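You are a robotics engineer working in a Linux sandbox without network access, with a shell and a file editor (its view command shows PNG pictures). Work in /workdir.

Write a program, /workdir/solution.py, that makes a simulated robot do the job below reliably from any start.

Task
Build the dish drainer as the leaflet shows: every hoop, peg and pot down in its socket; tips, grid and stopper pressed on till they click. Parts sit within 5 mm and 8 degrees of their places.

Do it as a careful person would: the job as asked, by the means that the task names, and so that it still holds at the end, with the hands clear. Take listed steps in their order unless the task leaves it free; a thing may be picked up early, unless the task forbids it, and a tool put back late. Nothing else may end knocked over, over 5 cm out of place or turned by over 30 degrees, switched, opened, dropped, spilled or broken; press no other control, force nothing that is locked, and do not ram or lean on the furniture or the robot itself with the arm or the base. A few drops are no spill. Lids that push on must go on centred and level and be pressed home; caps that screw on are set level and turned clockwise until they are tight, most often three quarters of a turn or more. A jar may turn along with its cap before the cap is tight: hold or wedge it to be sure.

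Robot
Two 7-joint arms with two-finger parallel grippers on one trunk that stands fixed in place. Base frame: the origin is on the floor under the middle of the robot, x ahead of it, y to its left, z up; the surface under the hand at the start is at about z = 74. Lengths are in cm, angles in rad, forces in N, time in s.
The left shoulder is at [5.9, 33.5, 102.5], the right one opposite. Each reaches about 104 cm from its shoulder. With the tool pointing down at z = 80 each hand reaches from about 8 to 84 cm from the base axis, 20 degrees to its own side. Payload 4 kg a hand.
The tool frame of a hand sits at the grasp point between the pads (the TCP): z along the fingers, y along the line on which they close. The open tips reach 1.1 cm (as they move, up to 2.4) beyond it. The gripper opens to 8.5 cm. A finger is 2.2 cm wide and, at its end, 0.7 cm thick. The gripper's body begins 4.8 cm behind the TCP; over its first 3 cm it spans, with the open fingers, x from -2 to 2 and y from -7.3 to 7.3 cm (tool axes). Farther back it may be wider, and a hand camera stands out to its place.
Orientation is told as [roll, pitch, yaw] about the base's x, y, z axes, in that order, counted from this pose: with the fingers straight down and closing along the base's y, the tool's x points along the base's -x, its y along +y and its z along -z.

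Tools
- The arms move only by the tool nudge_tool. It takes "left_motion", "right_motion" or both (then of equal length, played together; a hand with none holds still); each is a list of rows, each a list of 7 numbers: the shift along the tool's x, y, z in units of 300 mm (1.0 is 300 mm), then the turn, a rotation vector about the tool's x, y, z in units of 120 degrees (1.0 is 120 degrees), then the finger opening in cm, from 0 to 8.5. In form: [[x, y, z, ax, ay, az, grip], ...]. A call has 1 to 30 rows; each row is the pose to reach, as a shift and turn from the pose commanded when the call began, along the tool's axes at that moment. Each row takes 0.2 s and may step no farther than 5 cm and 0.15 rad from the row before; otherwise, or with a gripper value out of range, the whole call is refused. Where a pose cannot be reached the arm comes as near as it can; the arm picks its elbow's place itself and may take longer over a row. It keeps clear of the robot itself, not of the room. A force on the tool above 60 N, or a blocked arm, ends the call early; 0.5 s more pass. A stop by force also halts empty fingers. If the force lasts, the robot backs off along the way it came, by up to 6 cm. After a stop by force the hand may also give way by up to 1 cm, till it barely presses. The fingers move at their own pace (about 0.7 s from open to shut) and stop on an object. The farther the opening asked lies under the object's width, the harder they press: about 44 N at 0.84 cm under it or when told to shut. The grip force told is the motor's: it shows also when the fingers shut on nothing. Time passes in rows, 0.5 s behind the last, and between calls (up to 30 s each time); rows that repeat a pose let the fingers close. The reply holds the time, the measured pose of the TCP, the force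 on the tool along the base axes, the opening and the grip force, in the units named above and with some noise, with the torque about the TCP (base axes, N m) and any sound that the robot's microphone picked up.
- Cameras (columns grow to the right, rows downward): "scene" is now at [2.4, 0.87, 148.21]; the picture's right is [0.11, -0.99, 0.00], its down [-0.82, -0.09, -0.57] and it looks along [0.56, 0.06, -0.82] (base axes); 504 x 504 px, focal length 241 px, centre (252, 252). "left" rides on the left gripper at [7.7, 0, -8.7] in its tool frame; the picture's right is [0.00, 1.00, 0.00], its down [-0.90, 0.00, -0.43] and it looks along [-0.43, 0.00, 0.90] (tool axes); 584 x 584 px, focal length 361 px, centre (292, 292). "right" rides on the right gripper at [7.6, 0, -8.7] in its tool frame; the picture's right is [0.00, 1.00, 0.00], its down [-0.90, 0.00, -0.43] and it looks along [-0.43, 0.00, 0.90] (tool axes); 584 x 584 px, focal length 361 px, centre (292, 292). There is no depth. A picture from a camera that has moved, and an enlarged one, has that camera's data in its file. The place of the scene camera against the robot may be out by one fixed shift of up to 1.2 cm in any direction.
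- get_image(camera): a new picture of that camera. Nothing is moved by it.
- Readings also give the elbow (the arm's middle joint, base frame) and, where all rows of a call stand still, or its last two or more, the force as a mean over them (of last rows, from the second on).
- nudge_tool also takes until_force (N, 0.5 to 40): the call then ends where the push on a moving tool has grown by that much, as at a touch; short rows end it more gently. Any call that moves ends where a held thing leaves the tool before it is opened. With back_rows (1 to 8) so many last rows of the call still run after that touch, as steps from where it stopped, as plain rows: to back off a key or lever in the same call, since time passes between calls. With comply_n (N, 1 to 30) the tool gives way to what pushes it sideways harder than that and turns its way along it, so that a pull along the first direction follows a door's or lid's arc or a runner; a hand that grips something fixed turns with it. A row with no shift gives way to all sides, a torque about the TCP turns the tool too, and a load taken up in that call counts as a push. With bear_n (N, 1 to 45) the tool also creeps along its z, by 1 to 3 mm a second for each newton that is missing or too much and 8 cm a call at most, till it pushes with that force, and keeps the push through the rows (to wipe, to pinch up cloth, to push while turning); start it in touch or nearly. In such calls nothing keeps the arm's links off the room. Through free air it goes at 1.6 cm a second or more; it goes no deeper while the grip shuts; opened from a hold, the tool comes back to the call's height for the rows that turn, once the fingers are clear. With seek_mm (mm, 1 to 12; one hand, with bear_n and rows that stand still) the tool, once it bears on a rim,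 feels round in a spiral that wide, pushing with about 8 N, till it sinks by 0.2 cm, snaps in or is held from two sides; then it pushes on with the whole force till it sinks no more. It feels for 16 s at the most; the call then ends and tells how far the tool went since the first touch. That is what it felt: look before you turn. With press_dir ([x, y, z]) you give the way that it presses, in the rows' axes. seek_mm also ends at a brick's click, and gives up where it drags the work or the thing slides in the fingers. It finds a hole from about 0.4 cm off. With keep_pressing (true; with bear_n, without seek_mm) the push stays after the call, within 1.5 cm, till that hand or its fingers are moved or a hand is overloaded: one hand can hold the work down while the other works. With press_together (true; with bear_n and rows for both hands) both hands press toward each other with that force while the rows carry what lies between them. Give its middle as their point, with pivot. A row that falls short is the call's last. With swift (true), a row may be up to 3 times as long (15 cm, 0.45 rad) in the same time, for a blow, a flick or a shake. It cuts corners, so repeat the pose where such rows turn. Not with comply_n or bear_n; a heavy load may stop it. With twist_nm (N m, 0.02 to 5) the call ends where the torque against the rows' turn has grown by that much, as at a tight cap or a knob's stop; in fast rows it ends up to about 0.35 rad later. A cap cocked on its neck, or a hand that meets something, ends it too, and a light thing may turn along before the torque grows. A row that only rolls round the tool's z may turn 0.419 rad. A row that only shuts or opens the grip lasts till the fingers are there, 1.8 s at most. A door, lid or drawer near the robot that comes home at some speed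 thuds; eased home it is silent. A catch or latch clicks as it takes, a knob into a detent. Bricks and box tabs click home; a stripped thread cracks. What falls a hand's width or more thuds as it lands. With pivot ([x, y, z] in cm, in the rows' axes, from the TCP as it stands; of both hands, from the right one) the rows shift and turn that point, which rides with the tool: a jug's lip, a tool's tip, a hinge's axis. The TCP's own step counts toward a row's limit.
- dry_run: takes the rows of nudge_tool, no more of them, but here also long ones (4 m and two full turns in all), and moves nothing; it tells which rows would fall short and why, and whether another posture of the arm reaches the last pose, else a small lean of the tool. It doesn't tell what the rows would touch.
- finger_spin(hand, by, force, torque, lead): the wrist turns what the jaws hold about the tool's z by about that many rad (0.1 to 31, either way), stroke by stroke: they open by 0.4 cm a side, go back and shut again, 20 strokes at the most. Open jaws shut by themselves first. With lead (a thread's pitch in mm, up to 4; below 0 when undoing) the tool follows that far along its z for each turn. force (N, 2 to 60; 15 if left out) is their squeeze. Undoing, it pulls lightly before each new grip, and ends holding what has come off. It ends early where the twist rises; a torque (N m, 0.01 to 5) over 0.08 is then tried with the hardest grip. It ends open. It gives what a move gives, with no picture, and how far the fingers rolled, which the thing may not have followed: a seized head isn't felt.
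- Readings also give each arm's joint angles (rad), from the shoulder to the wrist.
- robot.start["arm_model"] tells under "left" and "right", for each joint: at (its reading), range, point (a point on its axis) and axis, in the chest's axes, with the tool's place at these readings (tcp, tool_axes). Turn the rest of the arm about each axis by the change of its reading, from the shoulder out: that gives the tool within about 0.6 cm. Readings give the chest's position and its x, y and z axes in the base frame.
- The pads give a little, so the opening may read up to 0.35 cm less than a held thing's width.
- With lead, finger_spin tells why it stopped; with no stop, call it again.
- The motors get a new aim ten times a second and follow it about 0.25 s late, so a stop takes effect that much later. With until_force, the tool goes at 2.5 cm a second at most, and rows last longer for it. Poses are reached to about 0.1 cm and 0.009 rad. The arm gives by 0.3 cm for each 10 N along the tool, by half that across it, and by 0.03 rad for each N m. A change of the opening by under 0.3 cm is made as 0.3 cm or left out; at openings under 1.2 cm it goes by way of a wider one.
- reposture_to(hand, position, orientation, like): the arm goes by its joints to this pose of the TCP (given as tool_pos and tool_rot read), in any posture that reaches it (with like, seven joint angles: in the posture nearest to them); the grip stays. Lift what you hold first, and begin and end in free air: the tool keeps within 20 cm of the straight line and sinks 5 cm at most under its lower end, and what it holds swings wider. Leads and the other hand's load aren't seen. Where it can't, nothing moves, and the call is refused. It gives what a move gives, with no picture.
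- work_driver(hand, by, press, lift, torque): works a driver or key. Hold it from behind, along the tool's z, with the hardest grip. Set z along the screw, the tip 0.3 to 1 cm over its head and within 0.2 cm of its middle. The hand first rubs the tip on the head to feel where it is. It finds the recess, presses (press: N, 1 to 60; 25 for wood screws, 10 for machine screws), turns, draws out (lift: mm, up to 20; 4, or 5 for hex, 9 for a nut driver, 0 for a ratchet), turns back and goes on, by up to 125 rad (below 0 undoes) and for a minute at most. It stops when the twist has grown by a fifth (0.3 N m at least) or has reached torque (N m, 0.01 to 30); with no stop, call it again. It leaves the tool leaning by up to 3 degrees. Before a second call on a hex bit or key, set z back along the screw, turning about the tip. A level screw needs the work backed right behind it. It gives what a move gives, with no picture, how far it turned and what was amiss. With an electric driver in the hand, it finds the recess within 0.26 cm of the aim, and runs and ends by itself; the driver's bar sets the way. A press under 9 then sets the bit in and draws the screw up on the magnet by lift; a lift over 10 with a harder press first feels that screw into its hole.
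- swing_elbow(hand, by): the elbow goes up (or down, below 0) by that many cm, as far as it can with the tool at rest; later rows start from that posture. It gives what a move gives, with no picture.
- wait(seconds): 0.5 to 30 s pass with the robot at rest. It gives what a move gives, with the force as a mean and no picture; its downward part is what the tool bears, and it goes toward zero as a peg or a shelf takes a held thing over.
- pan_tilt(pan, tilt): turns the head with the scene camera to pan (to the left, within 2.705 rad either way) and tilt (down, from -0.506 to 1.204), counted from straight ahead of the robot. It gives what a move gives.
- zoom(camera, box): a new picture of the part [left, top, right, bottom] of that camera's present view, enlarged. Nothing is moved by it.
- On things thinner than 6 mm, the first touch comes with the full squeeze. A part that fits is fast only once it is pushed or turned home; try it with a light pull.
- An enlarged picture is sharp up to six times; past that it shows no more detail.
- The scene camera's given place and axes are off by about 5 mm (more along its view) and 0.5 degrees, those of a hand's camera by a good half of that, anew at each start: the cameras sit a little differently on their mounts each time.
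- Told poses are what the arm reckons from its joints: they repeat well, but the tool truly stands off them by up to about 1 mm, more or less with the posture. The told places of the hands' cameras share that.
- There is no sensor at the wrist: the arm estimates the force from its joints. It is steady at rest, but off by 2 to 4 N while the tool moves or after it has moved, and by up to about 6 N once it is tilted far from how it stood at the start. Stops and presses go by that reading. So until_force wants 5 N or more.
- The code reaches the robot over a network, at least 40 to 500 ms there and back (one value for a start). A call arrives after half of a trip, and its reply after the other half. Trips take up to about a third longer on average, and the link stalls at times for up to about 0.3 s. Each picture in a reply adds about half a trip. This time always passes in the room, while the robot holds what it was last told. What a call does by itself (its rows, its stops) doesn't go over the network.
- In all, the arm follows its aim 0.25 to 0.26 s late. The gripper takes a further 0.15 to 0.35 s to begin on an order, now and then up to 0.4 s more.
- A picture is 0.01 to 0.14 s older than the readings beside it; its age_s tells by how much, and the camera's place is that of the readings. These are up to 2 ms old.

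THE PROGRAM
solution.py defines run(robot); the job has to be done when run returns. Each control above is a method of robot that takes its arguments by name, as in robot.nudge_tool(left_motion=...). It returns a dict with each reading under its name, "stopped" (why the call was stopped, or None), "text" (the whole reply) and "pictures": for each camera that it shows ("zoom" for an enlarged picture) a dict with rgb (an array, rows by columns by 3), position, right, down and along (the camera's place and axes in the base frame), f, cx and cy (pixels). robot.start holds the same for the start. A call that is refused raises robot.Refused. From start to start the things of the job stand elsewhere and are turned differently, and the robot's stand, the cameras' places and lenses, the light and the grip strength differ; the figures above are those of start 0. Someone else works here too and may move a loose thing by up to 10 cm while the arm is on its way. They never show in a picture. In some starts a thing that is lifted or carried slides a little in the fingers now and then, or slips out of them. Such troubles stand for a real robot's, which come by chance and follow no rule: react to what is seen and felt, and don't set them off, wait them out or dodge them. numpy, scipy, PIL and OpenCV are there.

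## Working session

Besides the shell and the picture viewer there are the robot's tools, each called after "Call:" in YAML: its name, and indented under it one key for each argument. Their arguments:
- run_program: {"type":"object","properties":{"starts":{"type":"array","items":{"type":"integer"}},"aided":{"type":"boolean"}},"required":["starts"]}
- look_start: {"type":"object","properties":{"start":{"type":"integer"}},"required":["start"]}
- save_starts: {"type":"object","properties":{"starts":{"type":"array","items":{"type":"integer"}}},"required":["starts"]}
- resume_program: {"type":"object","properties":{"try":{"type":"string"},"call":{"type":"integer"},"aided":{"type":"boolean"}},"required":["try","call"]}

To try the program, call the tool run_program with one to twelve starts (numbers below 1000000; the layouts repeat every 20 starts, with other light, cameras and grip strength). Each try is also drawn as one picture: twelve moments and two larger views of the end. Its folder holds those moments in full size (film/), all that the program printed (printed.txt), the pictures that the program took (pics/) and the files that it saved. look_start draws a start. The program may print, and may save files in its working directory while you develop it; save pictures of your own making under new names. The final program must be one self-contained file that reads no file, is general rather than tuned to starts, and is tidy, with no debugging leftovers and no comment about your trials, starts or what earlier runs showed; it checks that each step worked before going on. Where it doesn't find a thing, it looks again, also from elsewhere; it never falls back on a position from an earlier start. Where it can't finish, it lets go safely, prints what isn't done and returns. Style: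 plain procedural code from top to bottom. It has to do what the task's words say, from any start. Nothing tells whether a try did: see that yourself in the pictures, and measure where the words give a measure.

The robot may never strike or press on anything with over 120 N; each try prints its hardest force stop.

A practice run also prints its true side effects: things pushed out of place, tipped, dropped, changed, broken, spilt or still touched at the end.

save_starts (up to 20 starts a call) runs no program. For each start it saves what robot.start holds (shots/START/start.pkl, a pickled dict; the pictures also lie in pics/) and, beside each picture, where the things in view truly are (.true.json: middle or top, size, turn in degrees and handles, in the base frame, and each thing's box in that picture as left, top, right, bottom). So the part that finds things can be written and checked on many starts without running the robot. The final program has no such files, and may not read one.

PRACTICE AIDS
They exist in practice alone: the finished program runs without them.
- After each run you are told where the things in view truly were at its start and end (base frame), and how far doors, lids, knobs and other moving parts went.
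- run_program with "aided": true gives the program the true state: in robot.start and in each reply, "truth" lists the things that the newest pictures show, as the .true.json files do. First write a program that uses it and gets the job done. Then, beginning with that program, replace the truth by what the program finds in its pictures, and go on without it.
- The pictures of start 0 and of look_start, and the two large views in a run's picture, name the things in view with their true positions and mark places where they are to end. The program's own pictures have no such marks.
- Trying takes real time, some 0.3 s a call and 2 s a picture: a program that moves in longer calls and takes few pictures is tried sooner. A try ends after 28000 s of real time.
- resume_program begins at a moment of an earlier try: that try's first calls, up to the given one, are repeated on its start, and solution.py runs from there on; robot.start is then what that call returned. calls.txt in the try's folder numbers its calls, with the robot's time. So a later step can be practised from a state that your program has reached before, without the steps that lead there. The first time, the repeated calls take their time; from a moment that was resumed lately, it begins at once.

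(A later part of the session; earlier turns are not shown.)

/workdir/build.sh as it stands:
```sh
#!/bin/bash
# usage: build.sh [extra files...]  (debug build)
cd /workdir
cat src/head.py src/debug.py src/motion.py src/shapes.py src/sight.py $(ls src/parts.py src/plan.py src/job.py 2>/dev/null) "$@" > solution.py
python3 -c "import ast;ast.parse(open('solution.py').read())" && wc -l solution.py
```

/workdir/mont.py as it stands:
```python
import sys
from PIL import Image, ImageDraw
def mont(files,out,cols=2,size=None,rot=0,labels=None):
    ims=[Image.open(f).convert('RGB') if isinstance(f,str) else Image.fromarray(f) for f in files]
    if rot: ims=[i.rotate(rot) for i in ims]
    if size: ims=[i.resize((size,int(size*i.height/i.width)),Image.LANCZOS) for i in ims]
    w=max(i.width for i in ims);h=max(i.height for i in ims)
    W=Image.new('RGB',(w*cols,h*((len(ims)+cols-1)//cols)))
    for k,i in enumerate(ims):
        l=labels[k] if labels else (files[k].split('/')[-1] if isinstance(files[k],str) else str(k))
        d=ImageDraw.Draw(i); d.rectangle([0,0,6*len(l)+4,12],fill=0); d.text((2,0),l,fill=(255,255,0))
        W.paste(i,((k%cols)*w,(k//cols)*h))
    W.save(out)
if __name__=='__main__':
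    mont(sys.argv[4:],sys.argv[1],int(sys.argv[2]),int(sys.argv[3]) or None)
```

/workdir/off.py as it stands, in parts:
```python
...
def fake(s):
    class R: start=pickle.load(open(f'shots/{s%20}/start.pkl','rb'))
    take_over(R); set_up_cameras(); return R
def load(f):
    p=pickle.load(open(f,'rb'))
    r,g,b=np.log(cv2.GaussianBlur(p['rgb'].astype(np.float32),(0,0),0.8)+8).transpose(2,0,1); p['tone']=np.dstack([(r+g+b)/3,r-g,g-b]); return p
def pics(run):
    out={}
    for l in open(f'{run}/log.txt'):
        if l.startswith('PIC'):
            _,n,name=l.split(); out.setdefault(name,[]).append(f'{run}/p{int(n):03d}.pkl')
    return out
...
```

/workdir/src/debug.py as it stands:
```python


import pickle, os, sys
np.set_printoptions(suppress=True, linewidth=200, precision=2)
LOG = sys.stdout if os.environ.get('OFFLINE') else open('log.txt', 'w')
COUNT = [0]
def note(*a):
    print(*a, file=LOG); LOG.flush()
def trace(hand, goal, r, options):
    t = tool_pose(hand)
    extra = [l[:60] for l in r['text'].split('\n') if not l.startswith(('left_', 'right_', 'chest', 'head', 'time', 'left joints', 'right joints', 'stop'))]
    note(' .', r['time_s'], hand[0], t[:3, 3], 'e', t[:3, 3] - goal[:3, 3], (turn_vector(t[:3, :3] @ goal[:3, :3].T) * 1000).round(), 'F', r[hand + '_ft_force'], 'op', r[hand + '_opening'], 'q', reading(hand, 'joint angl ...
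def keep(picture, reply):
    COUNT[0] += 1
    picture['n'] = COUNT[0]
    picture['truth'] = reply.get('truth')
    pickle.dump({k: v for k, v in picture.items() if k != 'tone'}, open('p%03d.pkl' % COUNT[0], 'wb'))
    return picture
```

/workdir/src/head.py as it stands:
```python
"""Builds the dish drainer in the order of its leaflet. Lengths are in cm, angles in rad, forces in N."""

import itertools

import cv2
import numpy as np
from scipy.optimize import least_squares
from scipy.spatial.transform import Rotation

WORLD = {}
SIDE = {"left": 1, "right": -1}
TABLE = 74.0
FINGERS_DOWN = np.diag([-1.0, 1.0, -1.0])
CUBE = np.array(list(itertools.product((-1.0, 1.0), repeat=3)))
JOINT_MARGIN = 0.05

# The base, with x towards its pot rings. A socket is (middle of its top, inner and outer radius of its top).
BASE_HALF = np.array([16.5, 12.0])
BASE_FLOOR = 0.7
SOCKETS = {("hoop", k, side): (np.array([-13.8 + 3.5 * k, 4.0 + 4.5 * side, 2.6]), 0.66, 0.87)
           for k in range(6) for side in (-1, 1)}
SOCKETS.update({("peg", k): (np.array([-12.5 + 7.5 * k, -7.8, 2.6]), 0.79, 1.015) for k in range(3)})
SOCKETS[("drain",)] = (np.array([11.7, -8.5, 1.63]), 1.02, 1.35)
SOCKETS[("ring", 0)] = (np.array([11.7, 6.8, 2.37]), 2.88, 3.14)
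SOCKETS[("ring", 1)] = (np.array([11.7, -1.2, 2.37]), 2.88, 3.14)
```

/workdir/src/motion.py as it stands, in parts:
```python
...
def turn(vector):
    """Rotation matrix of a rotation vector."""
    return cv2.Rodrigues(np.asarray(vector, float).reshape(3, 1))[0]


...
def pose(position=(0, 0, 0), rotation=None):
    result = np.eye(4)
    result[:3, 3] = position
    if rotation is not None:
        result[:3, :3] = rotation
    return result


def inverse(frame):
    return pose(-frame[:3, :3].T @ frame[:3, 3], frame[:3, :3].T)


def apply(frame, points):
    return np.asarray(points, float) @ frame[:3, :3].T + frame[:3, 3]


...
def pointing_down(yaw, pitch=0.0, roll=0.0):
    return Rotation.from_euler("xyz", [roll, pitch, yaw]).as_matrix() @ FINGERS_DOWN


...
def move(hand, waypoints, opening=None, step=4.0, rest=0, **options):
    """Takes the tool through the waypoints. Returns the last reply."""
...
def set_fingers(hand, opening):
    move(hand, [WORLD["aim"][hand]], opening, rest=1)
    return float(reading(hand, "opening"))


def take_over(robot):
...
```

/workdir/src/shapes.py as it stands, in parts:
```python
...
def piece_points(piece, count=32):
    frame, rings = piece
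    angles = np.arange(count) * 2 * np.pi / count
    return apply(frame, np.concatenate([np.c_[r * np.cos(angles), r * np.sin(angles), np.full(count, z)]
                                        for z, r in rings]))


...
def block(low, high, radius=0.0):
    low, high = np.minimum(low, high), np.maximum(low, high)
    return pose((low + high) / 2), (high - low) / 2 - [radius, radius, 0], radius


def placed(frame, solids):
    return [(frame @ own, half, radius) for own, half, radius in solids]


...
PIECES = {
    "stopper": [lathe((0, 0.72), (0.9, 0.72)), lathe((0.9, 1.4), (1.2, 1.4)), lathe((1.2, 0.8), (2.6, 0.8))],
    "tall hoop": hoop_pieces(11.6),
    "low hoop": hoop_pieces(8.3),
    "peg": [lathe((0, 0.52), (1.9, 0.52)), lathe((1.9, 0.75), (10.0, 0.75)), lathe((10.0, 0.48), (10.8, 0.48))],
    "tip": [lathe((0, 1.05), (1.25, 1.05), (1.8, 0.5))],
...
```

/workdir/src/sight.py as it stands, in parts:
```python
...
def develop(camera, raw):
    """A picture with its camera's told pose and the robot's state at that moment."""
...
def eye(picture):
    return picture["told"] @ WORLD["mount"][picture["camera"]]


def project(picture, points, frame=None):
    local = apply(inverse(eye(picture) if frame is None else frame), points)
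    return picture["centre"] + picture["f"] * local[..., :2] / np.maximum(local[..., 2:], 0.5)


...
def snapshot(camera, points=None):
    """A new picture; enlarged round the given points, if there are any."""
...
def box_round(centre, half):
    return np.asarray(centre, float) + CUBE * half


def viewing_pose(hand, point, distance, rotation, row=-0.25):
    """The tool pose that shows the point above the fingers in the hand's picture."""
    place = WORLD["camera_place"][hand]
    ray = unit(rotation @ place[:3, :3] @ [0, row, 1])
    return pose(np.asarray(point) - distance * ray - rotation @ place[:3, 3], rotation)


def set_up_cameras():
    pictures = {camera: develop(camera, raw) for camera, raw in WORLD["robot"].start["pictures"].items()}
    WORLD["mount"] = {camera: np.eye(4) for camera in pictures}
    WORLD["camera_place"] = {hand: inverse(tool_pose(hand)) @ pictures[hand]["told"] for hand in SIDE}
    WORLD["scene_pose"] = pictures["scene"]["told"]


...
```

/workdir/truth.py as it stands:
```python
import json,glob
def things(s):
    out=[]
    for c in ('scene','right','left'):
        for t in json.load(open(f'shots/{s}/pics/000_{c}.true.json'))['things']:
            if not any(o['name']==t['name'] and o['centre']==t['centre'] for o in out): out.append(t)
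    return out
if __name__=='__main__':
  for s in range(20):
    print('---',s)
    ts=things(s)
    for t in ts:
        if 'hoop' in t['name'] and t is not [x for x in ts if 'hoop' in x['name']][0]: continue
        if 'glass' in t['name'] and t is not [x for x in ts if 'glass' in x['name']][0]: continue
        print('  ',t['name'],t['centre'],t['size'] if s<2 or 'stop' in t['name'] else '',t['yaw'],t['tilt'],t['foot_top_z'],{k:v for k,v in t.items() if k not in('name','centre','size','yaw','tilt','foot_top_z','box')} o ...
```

View /workdir/v/a.png

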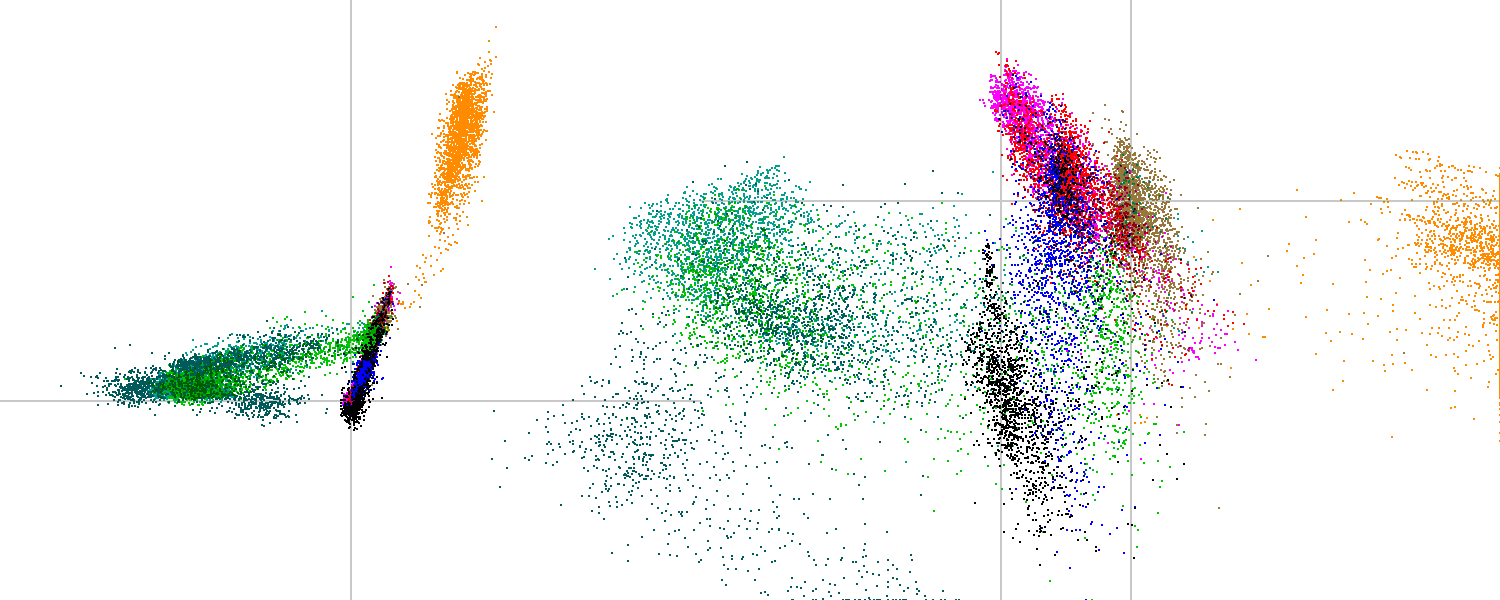

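```bash
cd /workdir; cat >> src/shapes.py <<'E'
CLOUDS = {kind: [piece_points(piece) for piece in pieces] for kind, pieces in PIECES.items()}
HEIGHT = {kind: np.concatenate(clouds)[:, 2].max() for kind, clouds in CLOUDS.items()}


def finger_length(opening):
    """How far the fingertips reach beyond the TCP."""
    return np.sqrt(5.75 ** 2 - (opening / 2 - 0.57) ** 2) - 3.3


def gripper_solids(opening):
    """Fingers, links, body, wrist and, last, the camera, in the tool frame."""
    w, tip = opening / 2, finger_length(opening)
    solids = []
    for s in (-1, 1):
        solids += [block([-1.1, s * w, tip - 3.75], [1.1, s * (w + 0.75), tip]),
                   block([-1.1, s * (w + 0.75), tip - 3.75], [1.1, s * (w + 1.5), tip - 1.7]),
                   block([-1.4, s * (w + 0.2), tip - 4.4], [1.4, s * (w + 2.3), tip - 3.75]),
                   block([-1.95, s * (w + 0.2), -4.8], [1.95, s * (w + 3.1), tip - 4.4])]
    span = max(w + 3.1, 5.0)
    return solids + [block([-2, -span, -6.3], [2, span, -4.8]),
                     block([-2, -max(span, 6.4), -9.5], [2, max(span, 6.4), -6.3]),
                     block([-3.75, -3.75, -14.5], [3.75, 3.75, -7.8], 3.75),
                     block([-4.7, -4.7, -36], [4.7, 4.7, -14.5], 4.7),
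                     block([3.5, -2.3, -12.5], [10.2, 2.3, -7.4], 1.0)]
E
ls runs/006_start4/*.pkl | tr '\n' ' '; python3 - <<'E'
exec(open('off.py').read())
fake(4); ims=[]
def draw(p,solids,im):
    for F,h,r in solids:
        a=np.arange(24)*np.pi/12; ring=np.c_[np.sign(np.cos(a+.01))*h[0]+r*np.cos(a),np.sign(np.sin(a+.01))*h[1]+r*np.sin(a)]
        pts=np.r_[np.c_[ring,np.full(24,h[2])],np.c_[ring,np.full(24,-h[2])]]
        u=project(p,apply(F,pts)); cv2.polylines(im,[cv2.convexHull(((u-.5)*16).astype(np.int32))],True,(0,255,0),1,cv2.LINE_AA,4)
for f in sorted(glob.glob('runs/006_start4/*_side.pkl'))[:3]+sorted(glob.glob('runs/006_start4/*_under.pkl'))[:1]:
    raw,rep=pickle.load(open(f,'rb')); WORLD['reading']=rep; p=develop('left',raw); im=np.clip(255*(p['rgb']/255)**.55,0,255).astype(np.uint8)
    draw(p,placed(p['tools']['right'],gripper_solids(p['openings']['right'])),im); ims.append(im)
for s,(cam,box) in ((0,('left',None)),(0,('right',None))):
    R=fake(s); p=develop('scene',R.start['pictures']['scene']); u=project(p,apply(p['tools'][cam],[0,0,-7]))
    k=6; q=dict(p,f=p['f']*k,centre=(p['centre']-(u.round()-48))*k); x,y=(u.round()-48).astype(int)
    im=cv2.resize(np.clip(255*(p['rgb'][y:y+96,x:x+96]/255)**.55,0,255).astype(np.uint8),None,fx=k,fy=k,interpolation=cv2.INTER_CUBIC)
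    draw(q,placed(p['tools'][cam],gripper_solids(8.5)),im); ims.append(im)
mont(ims,'v/a.png',3,500)
E
```

```text
runs/006_start4/brush_own.pkl runs/006_start4/brush_side.pkl runs/006_start4/brush_under.pkl runs/006_start4/cut_own.pkl runs/006_start4/cut_side.pkl runs/006_start4/cut_under.pkl runs/006_start4/grid_own.pkl runs/006_start4/grid_side.pkl runs/006_start4/grid_under.pkl runs/006_start4/peg_own.pkl runs/006_start4/peg_side.pkl runs/006_start4/peg_under.pkl runs/006_start4/st.pkl runs/006_start4/stopper_own.pkl runs/006_start4/stopper_side.pkl runs/006_start4/stopper_under.pkl runs/006_start4/tip_own.pkl runs/006_start4/tip_side.pkl runs/006_start4/tip_under.pkl Traceback (most recent call last):
  File "<stdin>", line 9, in <module>
ValueError: too many values to unpack (expected 2)
```

View /workdir/v/a.png

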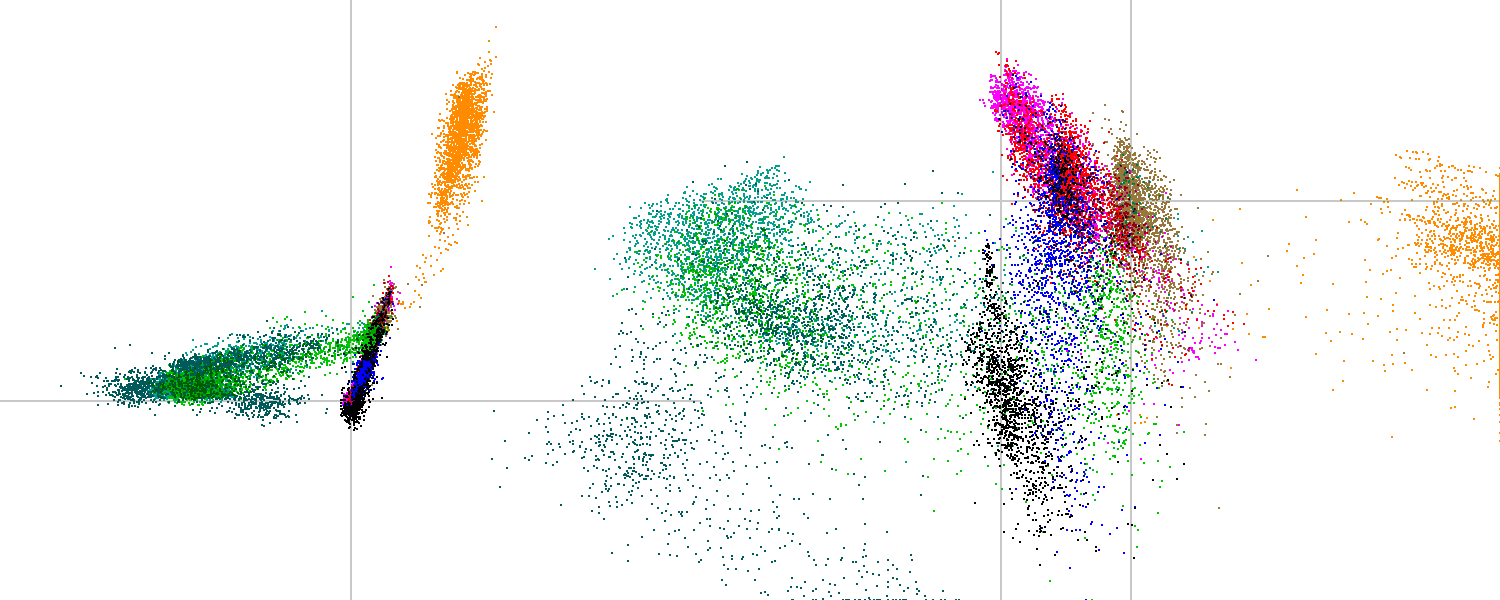

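```bash
cd /workdir; cat > exp2.py <<'E'

def run(robot):
    take_over(robot); set_up_cameras()
    X = np.array([45, -18, 100.])
    R = turn([-1.15, 0, 0]) @ pointing_down(np.pi / 2)
    move('right', [pose([45, -30, 104], pointing_down(-1.0)), pose(X, pointing_down(-np.pi / 2))], step=4.8)
    move('left', [pose([45, 30, 105], pointing_down(1.5)), viewing_pose('left', X + [0, 0, 6], 34, R, -0.2)], step=4.8, rest=1)
    for op in (0, 2.1, 5.3, 8.5):
        set_fingers('right', op); note('PIC', snapshot('left', box_round(X + [0, 0, 6], 7.5))['n'], 'x')
    set_fingers('right', 2.1)
    for yaw in (-np.pi, -1.5 * np.pi):
        move('right', [pose(X, pointing_down(yaw))], rest=1); note('PIC', snapshot('left', box_round(X + [0, 0, 7], 9.5))['n'], 'x')
    import time
    for rows in ([[0, 0, 0.2, 0, 0, 0, 3]], [[0, 0, 0.2, 0, 0, 0, 3], [0, 0, 0.2, 0, 0, 1.0, 3], [2, 2, 0.2, 0, 0, 1.0, 3], [0, 0, 0, 0, 0, 0, 3]]):
        r = robot.dry_run(right_motion=rows); note(list(r), r['text'])
E
./build.sh exp2.py
```

```text
514 solution.py
```

Call:
run_program:
  starts: [4]
  aided: true

```text
start 4: the program ran to its end; ended at 32 s after 17 calls; force stops 0; side effects: none; picture: runs/010_start4/film.png
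truly, at the start (base frame, cm): drainer base middle [40.1, 7.9, 75.3], turned -82.0 degrees; tall hoop middle [31.3, 48.4, 80.6], turned -92.0 degrees; tall hoop middle [46.3, 47.8, 80.6], turned -92.0 degrees; tall hoop middle [31.0, 40.9, 80.6], turned -92.0 degrees; low hoop middle [46.0, 40.3, 78.9], turned -92.0 degrees; low hoop middle [30.7, 33.4, 78.9], turned -92.0 degrees; low hoop middle [45.7, 32.8, 78.9], turned -92.0 degrees; glass peg middle [27.8, -27.2, 80.2], turned -85.0 degrees; glass peg middle [34.0, -26.7, 80.2], turned -85.0 degrees; glass peg middle [40.1, -26.2, 80.2], turned -85.0 degrees; cutlery pot middle [52.3, -36.9, 79.7], turned 50.0 degrees; brush pot middle [53.8, -21.2, 78.1], turned 83.0 degrees; peg tip middle [42.3, -21.8, 75.7], turned -34.0 degrees; peg tip middle [37.3, -22.1, 75.7], turned 158.0 degrees; peg tip middle [31.9, -15.0, 75.7], turned -60.0 degrees; cutlery grid middle [41.4, -34.1, 75.4], turned -85.0 degrees
truly, at the end (base frame, cm): drainer base middle [40.1, 7.9, 75.3], turned -82.0 degrees; tall hoop middle [31.3, 48.4, 80.6], turned -92.0 degrees; tall hoop middle [46.3, 47.8, 80.6], turned -92.0 degrees; tall hoop middle [31.0, 40.9, 80.6], turned -92.0 degrees; low hoop middle [46.0, 40.3, 78.9], turned -92.0 degrees; low hoop middle [30.7, 33.4, 78.9], turned -92.0 degrees; low hoop middle [45.7, 32.8, 78.9], turned -92.0 degrees; glass peg middle [27.8, -27.2, 80.2], turned -85.0 degrees; glass peg middle [34.0, -26.7, 80.2], turned -85.0 degrees; glass peg middle [40.1, -26.2, 80.2], turned -85.0 degrees; cutlery pot middle [52.3, -36.9, 79.7], turned 50.0 degrees; brush pot middle [53.8, -21.2, 78.1], turned 83.0 degrees; peg tip middle [42.3, -21.8, 75.7], turned -34.0 degrees; peg tip middle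 [37.3, -22.1, 75.7], turned 158.0 degrees; peg tip middle [31.9, -15.0, 75.7], turned -60.0 degrees; cutlery grid middle [41.4, -34.1, 75.4], turned -85.0 degrees
```

```bash
cd /workdir; tail -4 runs/010_start4/log.txt | cut -c1-900; cat >> off.py <<'E'
def draw_solids(p,solids,im):
    for F,h,r in solids:
        a=np.arange(24)*np.pi/12; ring=np.c_[np.sign(np.cos(a+.01))*h[0]+r*np.cos(a),np.sign(np.sin(a+.01))*h[1]+r*np.sin(a)]
        pts=np.r_[np.c_[ring,np.full(24,h[2])],np.c_[ring,np.full(24,-h[2])]]
        u=project(p,apply(F,pts)); cv2.polylines(im,[cv2.convexHull(((u-.5)*16).astype(np.int32))],True,(0,255,0),1,cv2.LINE_AA,4)
def bright(p,g=.6): return np.clip(255*(p['rgb']/255)**g,0,255).astype(np.uint8)
E
python3 - <<'E'
exec(open('off.py').read())
fake(4); ims=[]
for f in pics('runs/010_start4')['x']:
    p=load(f); im=bright(p,.5); draw_solids(p,placed(p['tools']['right'],gripper_solids(p['openings']['right'])),im); ims.append(im)
mont(ims,'v/a.png',3)
E
```

```text
 . 29.6 r [ 45.02 -18.02 100.03] e [ 0.02 -0.02  0.03] [ 2. -6. -2.] F [-1.6, -0.1, -1.6] op 2.11 q [ 0.48  0.3   0.15  1.66 -0.05  1.19 -1.89]   
PIC 6 x
['stopped', 'text', 'every row is in reach', 'truth', 'pictures'] every row is in reach
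['stopped', 'text', 'right hand would fall short', 'truth', 'pictures'] right hand would fall short: row 3 (row 3: the arm would meet the robot's body; short by 52.4 cm and 0.0 rad; another posture of the arm reaches the last pose)
```

View /workdir/v/a.png

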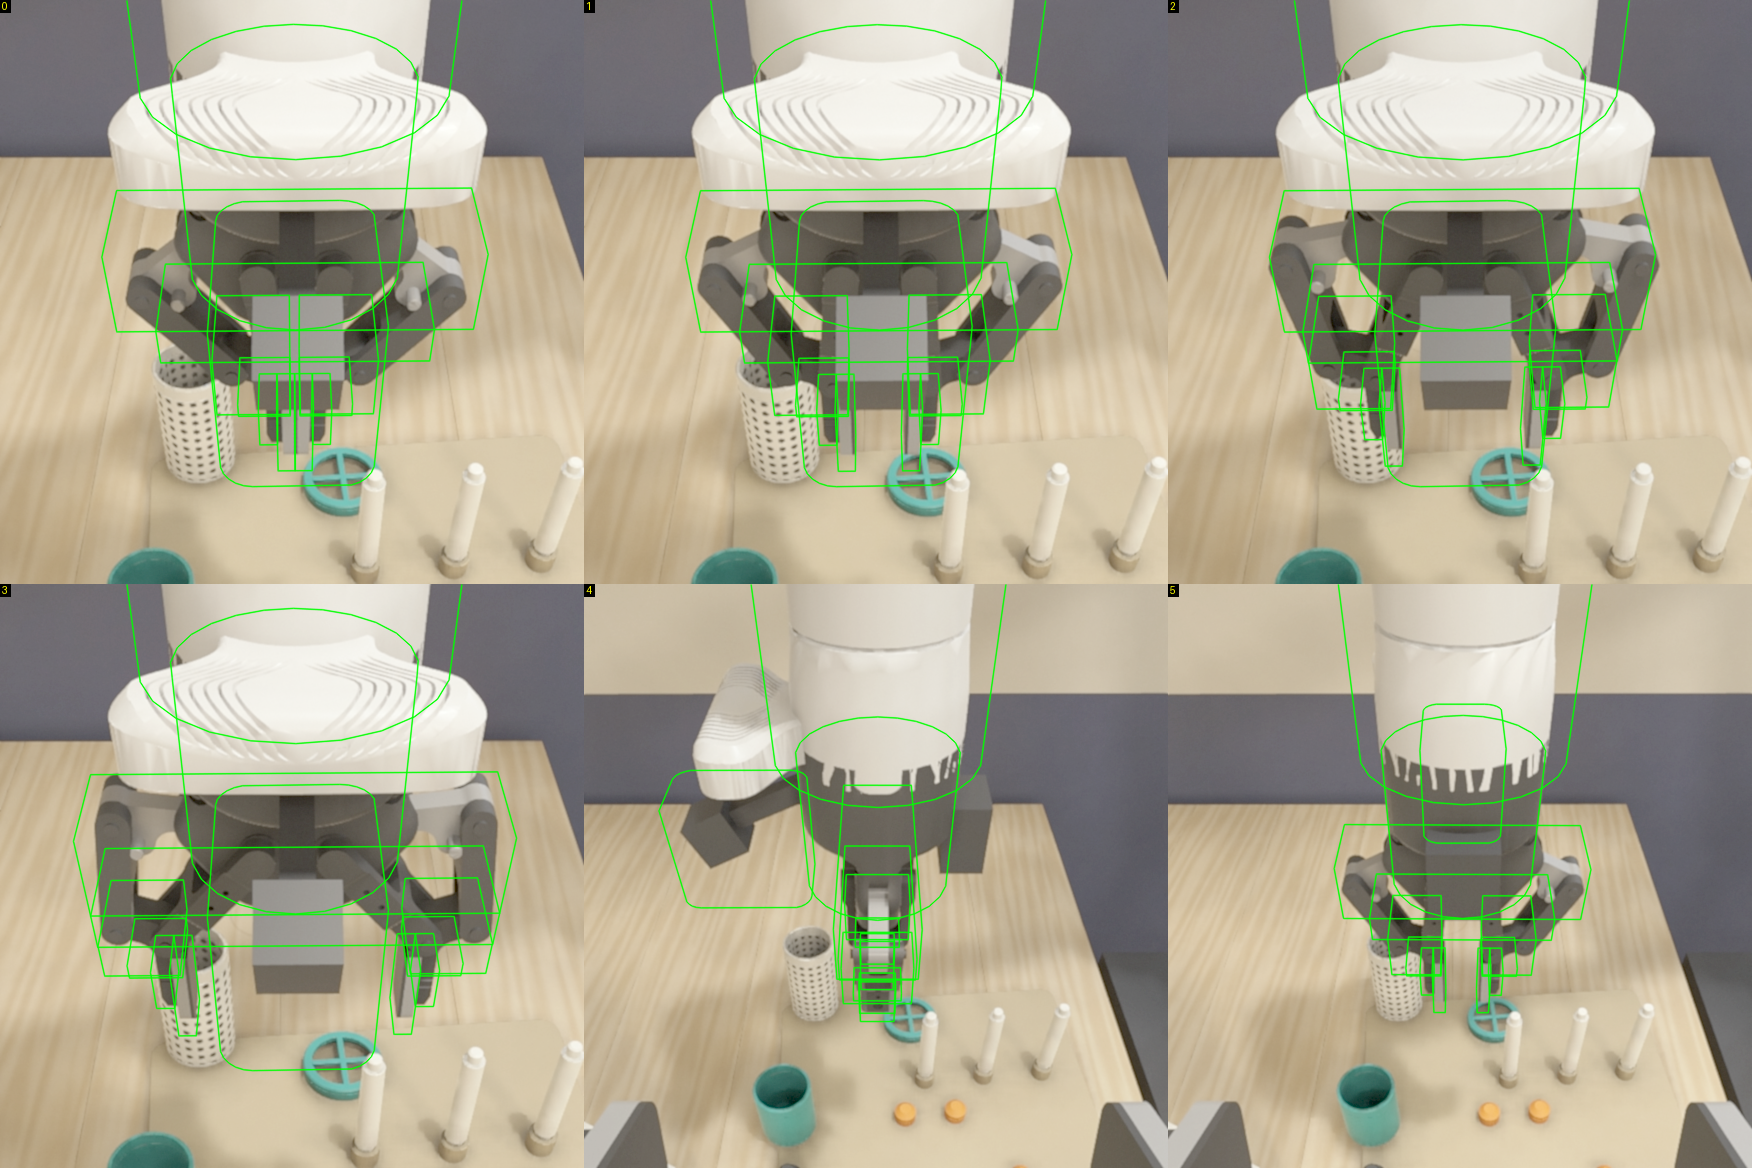

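```bash
cd /workdir; python3 - <<'E'
exec(open('off.py').read())
fake(4); P=pics('runs/010_start4')['x']
def back(p,u,axis,val):
    E=inverse(p['tools']['right'])@eye(p); d=E[:3,:3]@np.r_[(np.array(u)-p['centre'])/p['f'],1]
    v=val*np.sign(E[axis,3]); return (E[:3,3]+d*(v-E[axis,3])/d[axis]).round(1)
p=load(P[4]); o=np.array([584,584])
for u,y in (((992,805),1.2),((985,872),1.2),((940,872),1.2),((681,833),1.1),((712,867),1.1),((750,852),1.1),((693,755),4.3),((700,798),4.3),((745,798),4.3),((735,668),1.5),((878,1010),1.8),((970,640),0),((790,640),0)): print(u,back(p,np.array(u)-o,1,y))
p=load(P[3]); o=np.array([0,584])
for u,x in (((108,715),7.5),((487,715),7.5),((253,992),8.4),((343,992),8.4),((403,1017),0.7),((497,810),1.8)): print(u,back(p,np.array(u)-o,0,x))
p=load(P[5]); o=np.array([1168,584])
for u,x in (((1428,842),5.8),((1498,842),5.8),((1484,1012),0.7)): print(u,back(p,np.array(u)-o,0,x))
E
```

```text
(992, 805) [ -5.3  -1.2 -12.6]
(985, 872) [-5.5 -1.2 -8.9]
(940, 872) [-3.2 -1.2 -8.9]
(681, 833) [  9.6  -1.1 -11.1]
(712, 867) [ 8.5 -1.1 -9.1]
(750, 852) [  6.4  -1.1 -10. ]
(693, 755) [  7.1  -4.3 -16.5]
(700, 798) [  7.2  -4.3 -14.7]
(745, 798) [  5.4  -4.3 -14.7]
(735, 668) [  5.5  -1.5 -18.5]
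(878, 1010) [-0.  -1.8  1.3]
(970, 640) [ -3.6   0.  -19. ]
(790, 640) [  3.5   0.  -19. ]
(108, 715) [  7.5   4.3 -16.8]
(487, 715) [  7.5  -4.3 -16.8]
(253, 992) [ 8.4  1.3 -8.8]
(343, 992) [ 8.4 -1.3 -8.8]
(403, 1017) [ 0.7 -4.6  0.5]
(497, 810) [  1.8  -6.6 -10.5]
(1428, 842) [ -5.8  -1.4 -13.5]
(1498, 842) [ -5.8   1.4 -13.5]
(1484, 1012) [-0.7  1.5  2.8]
```

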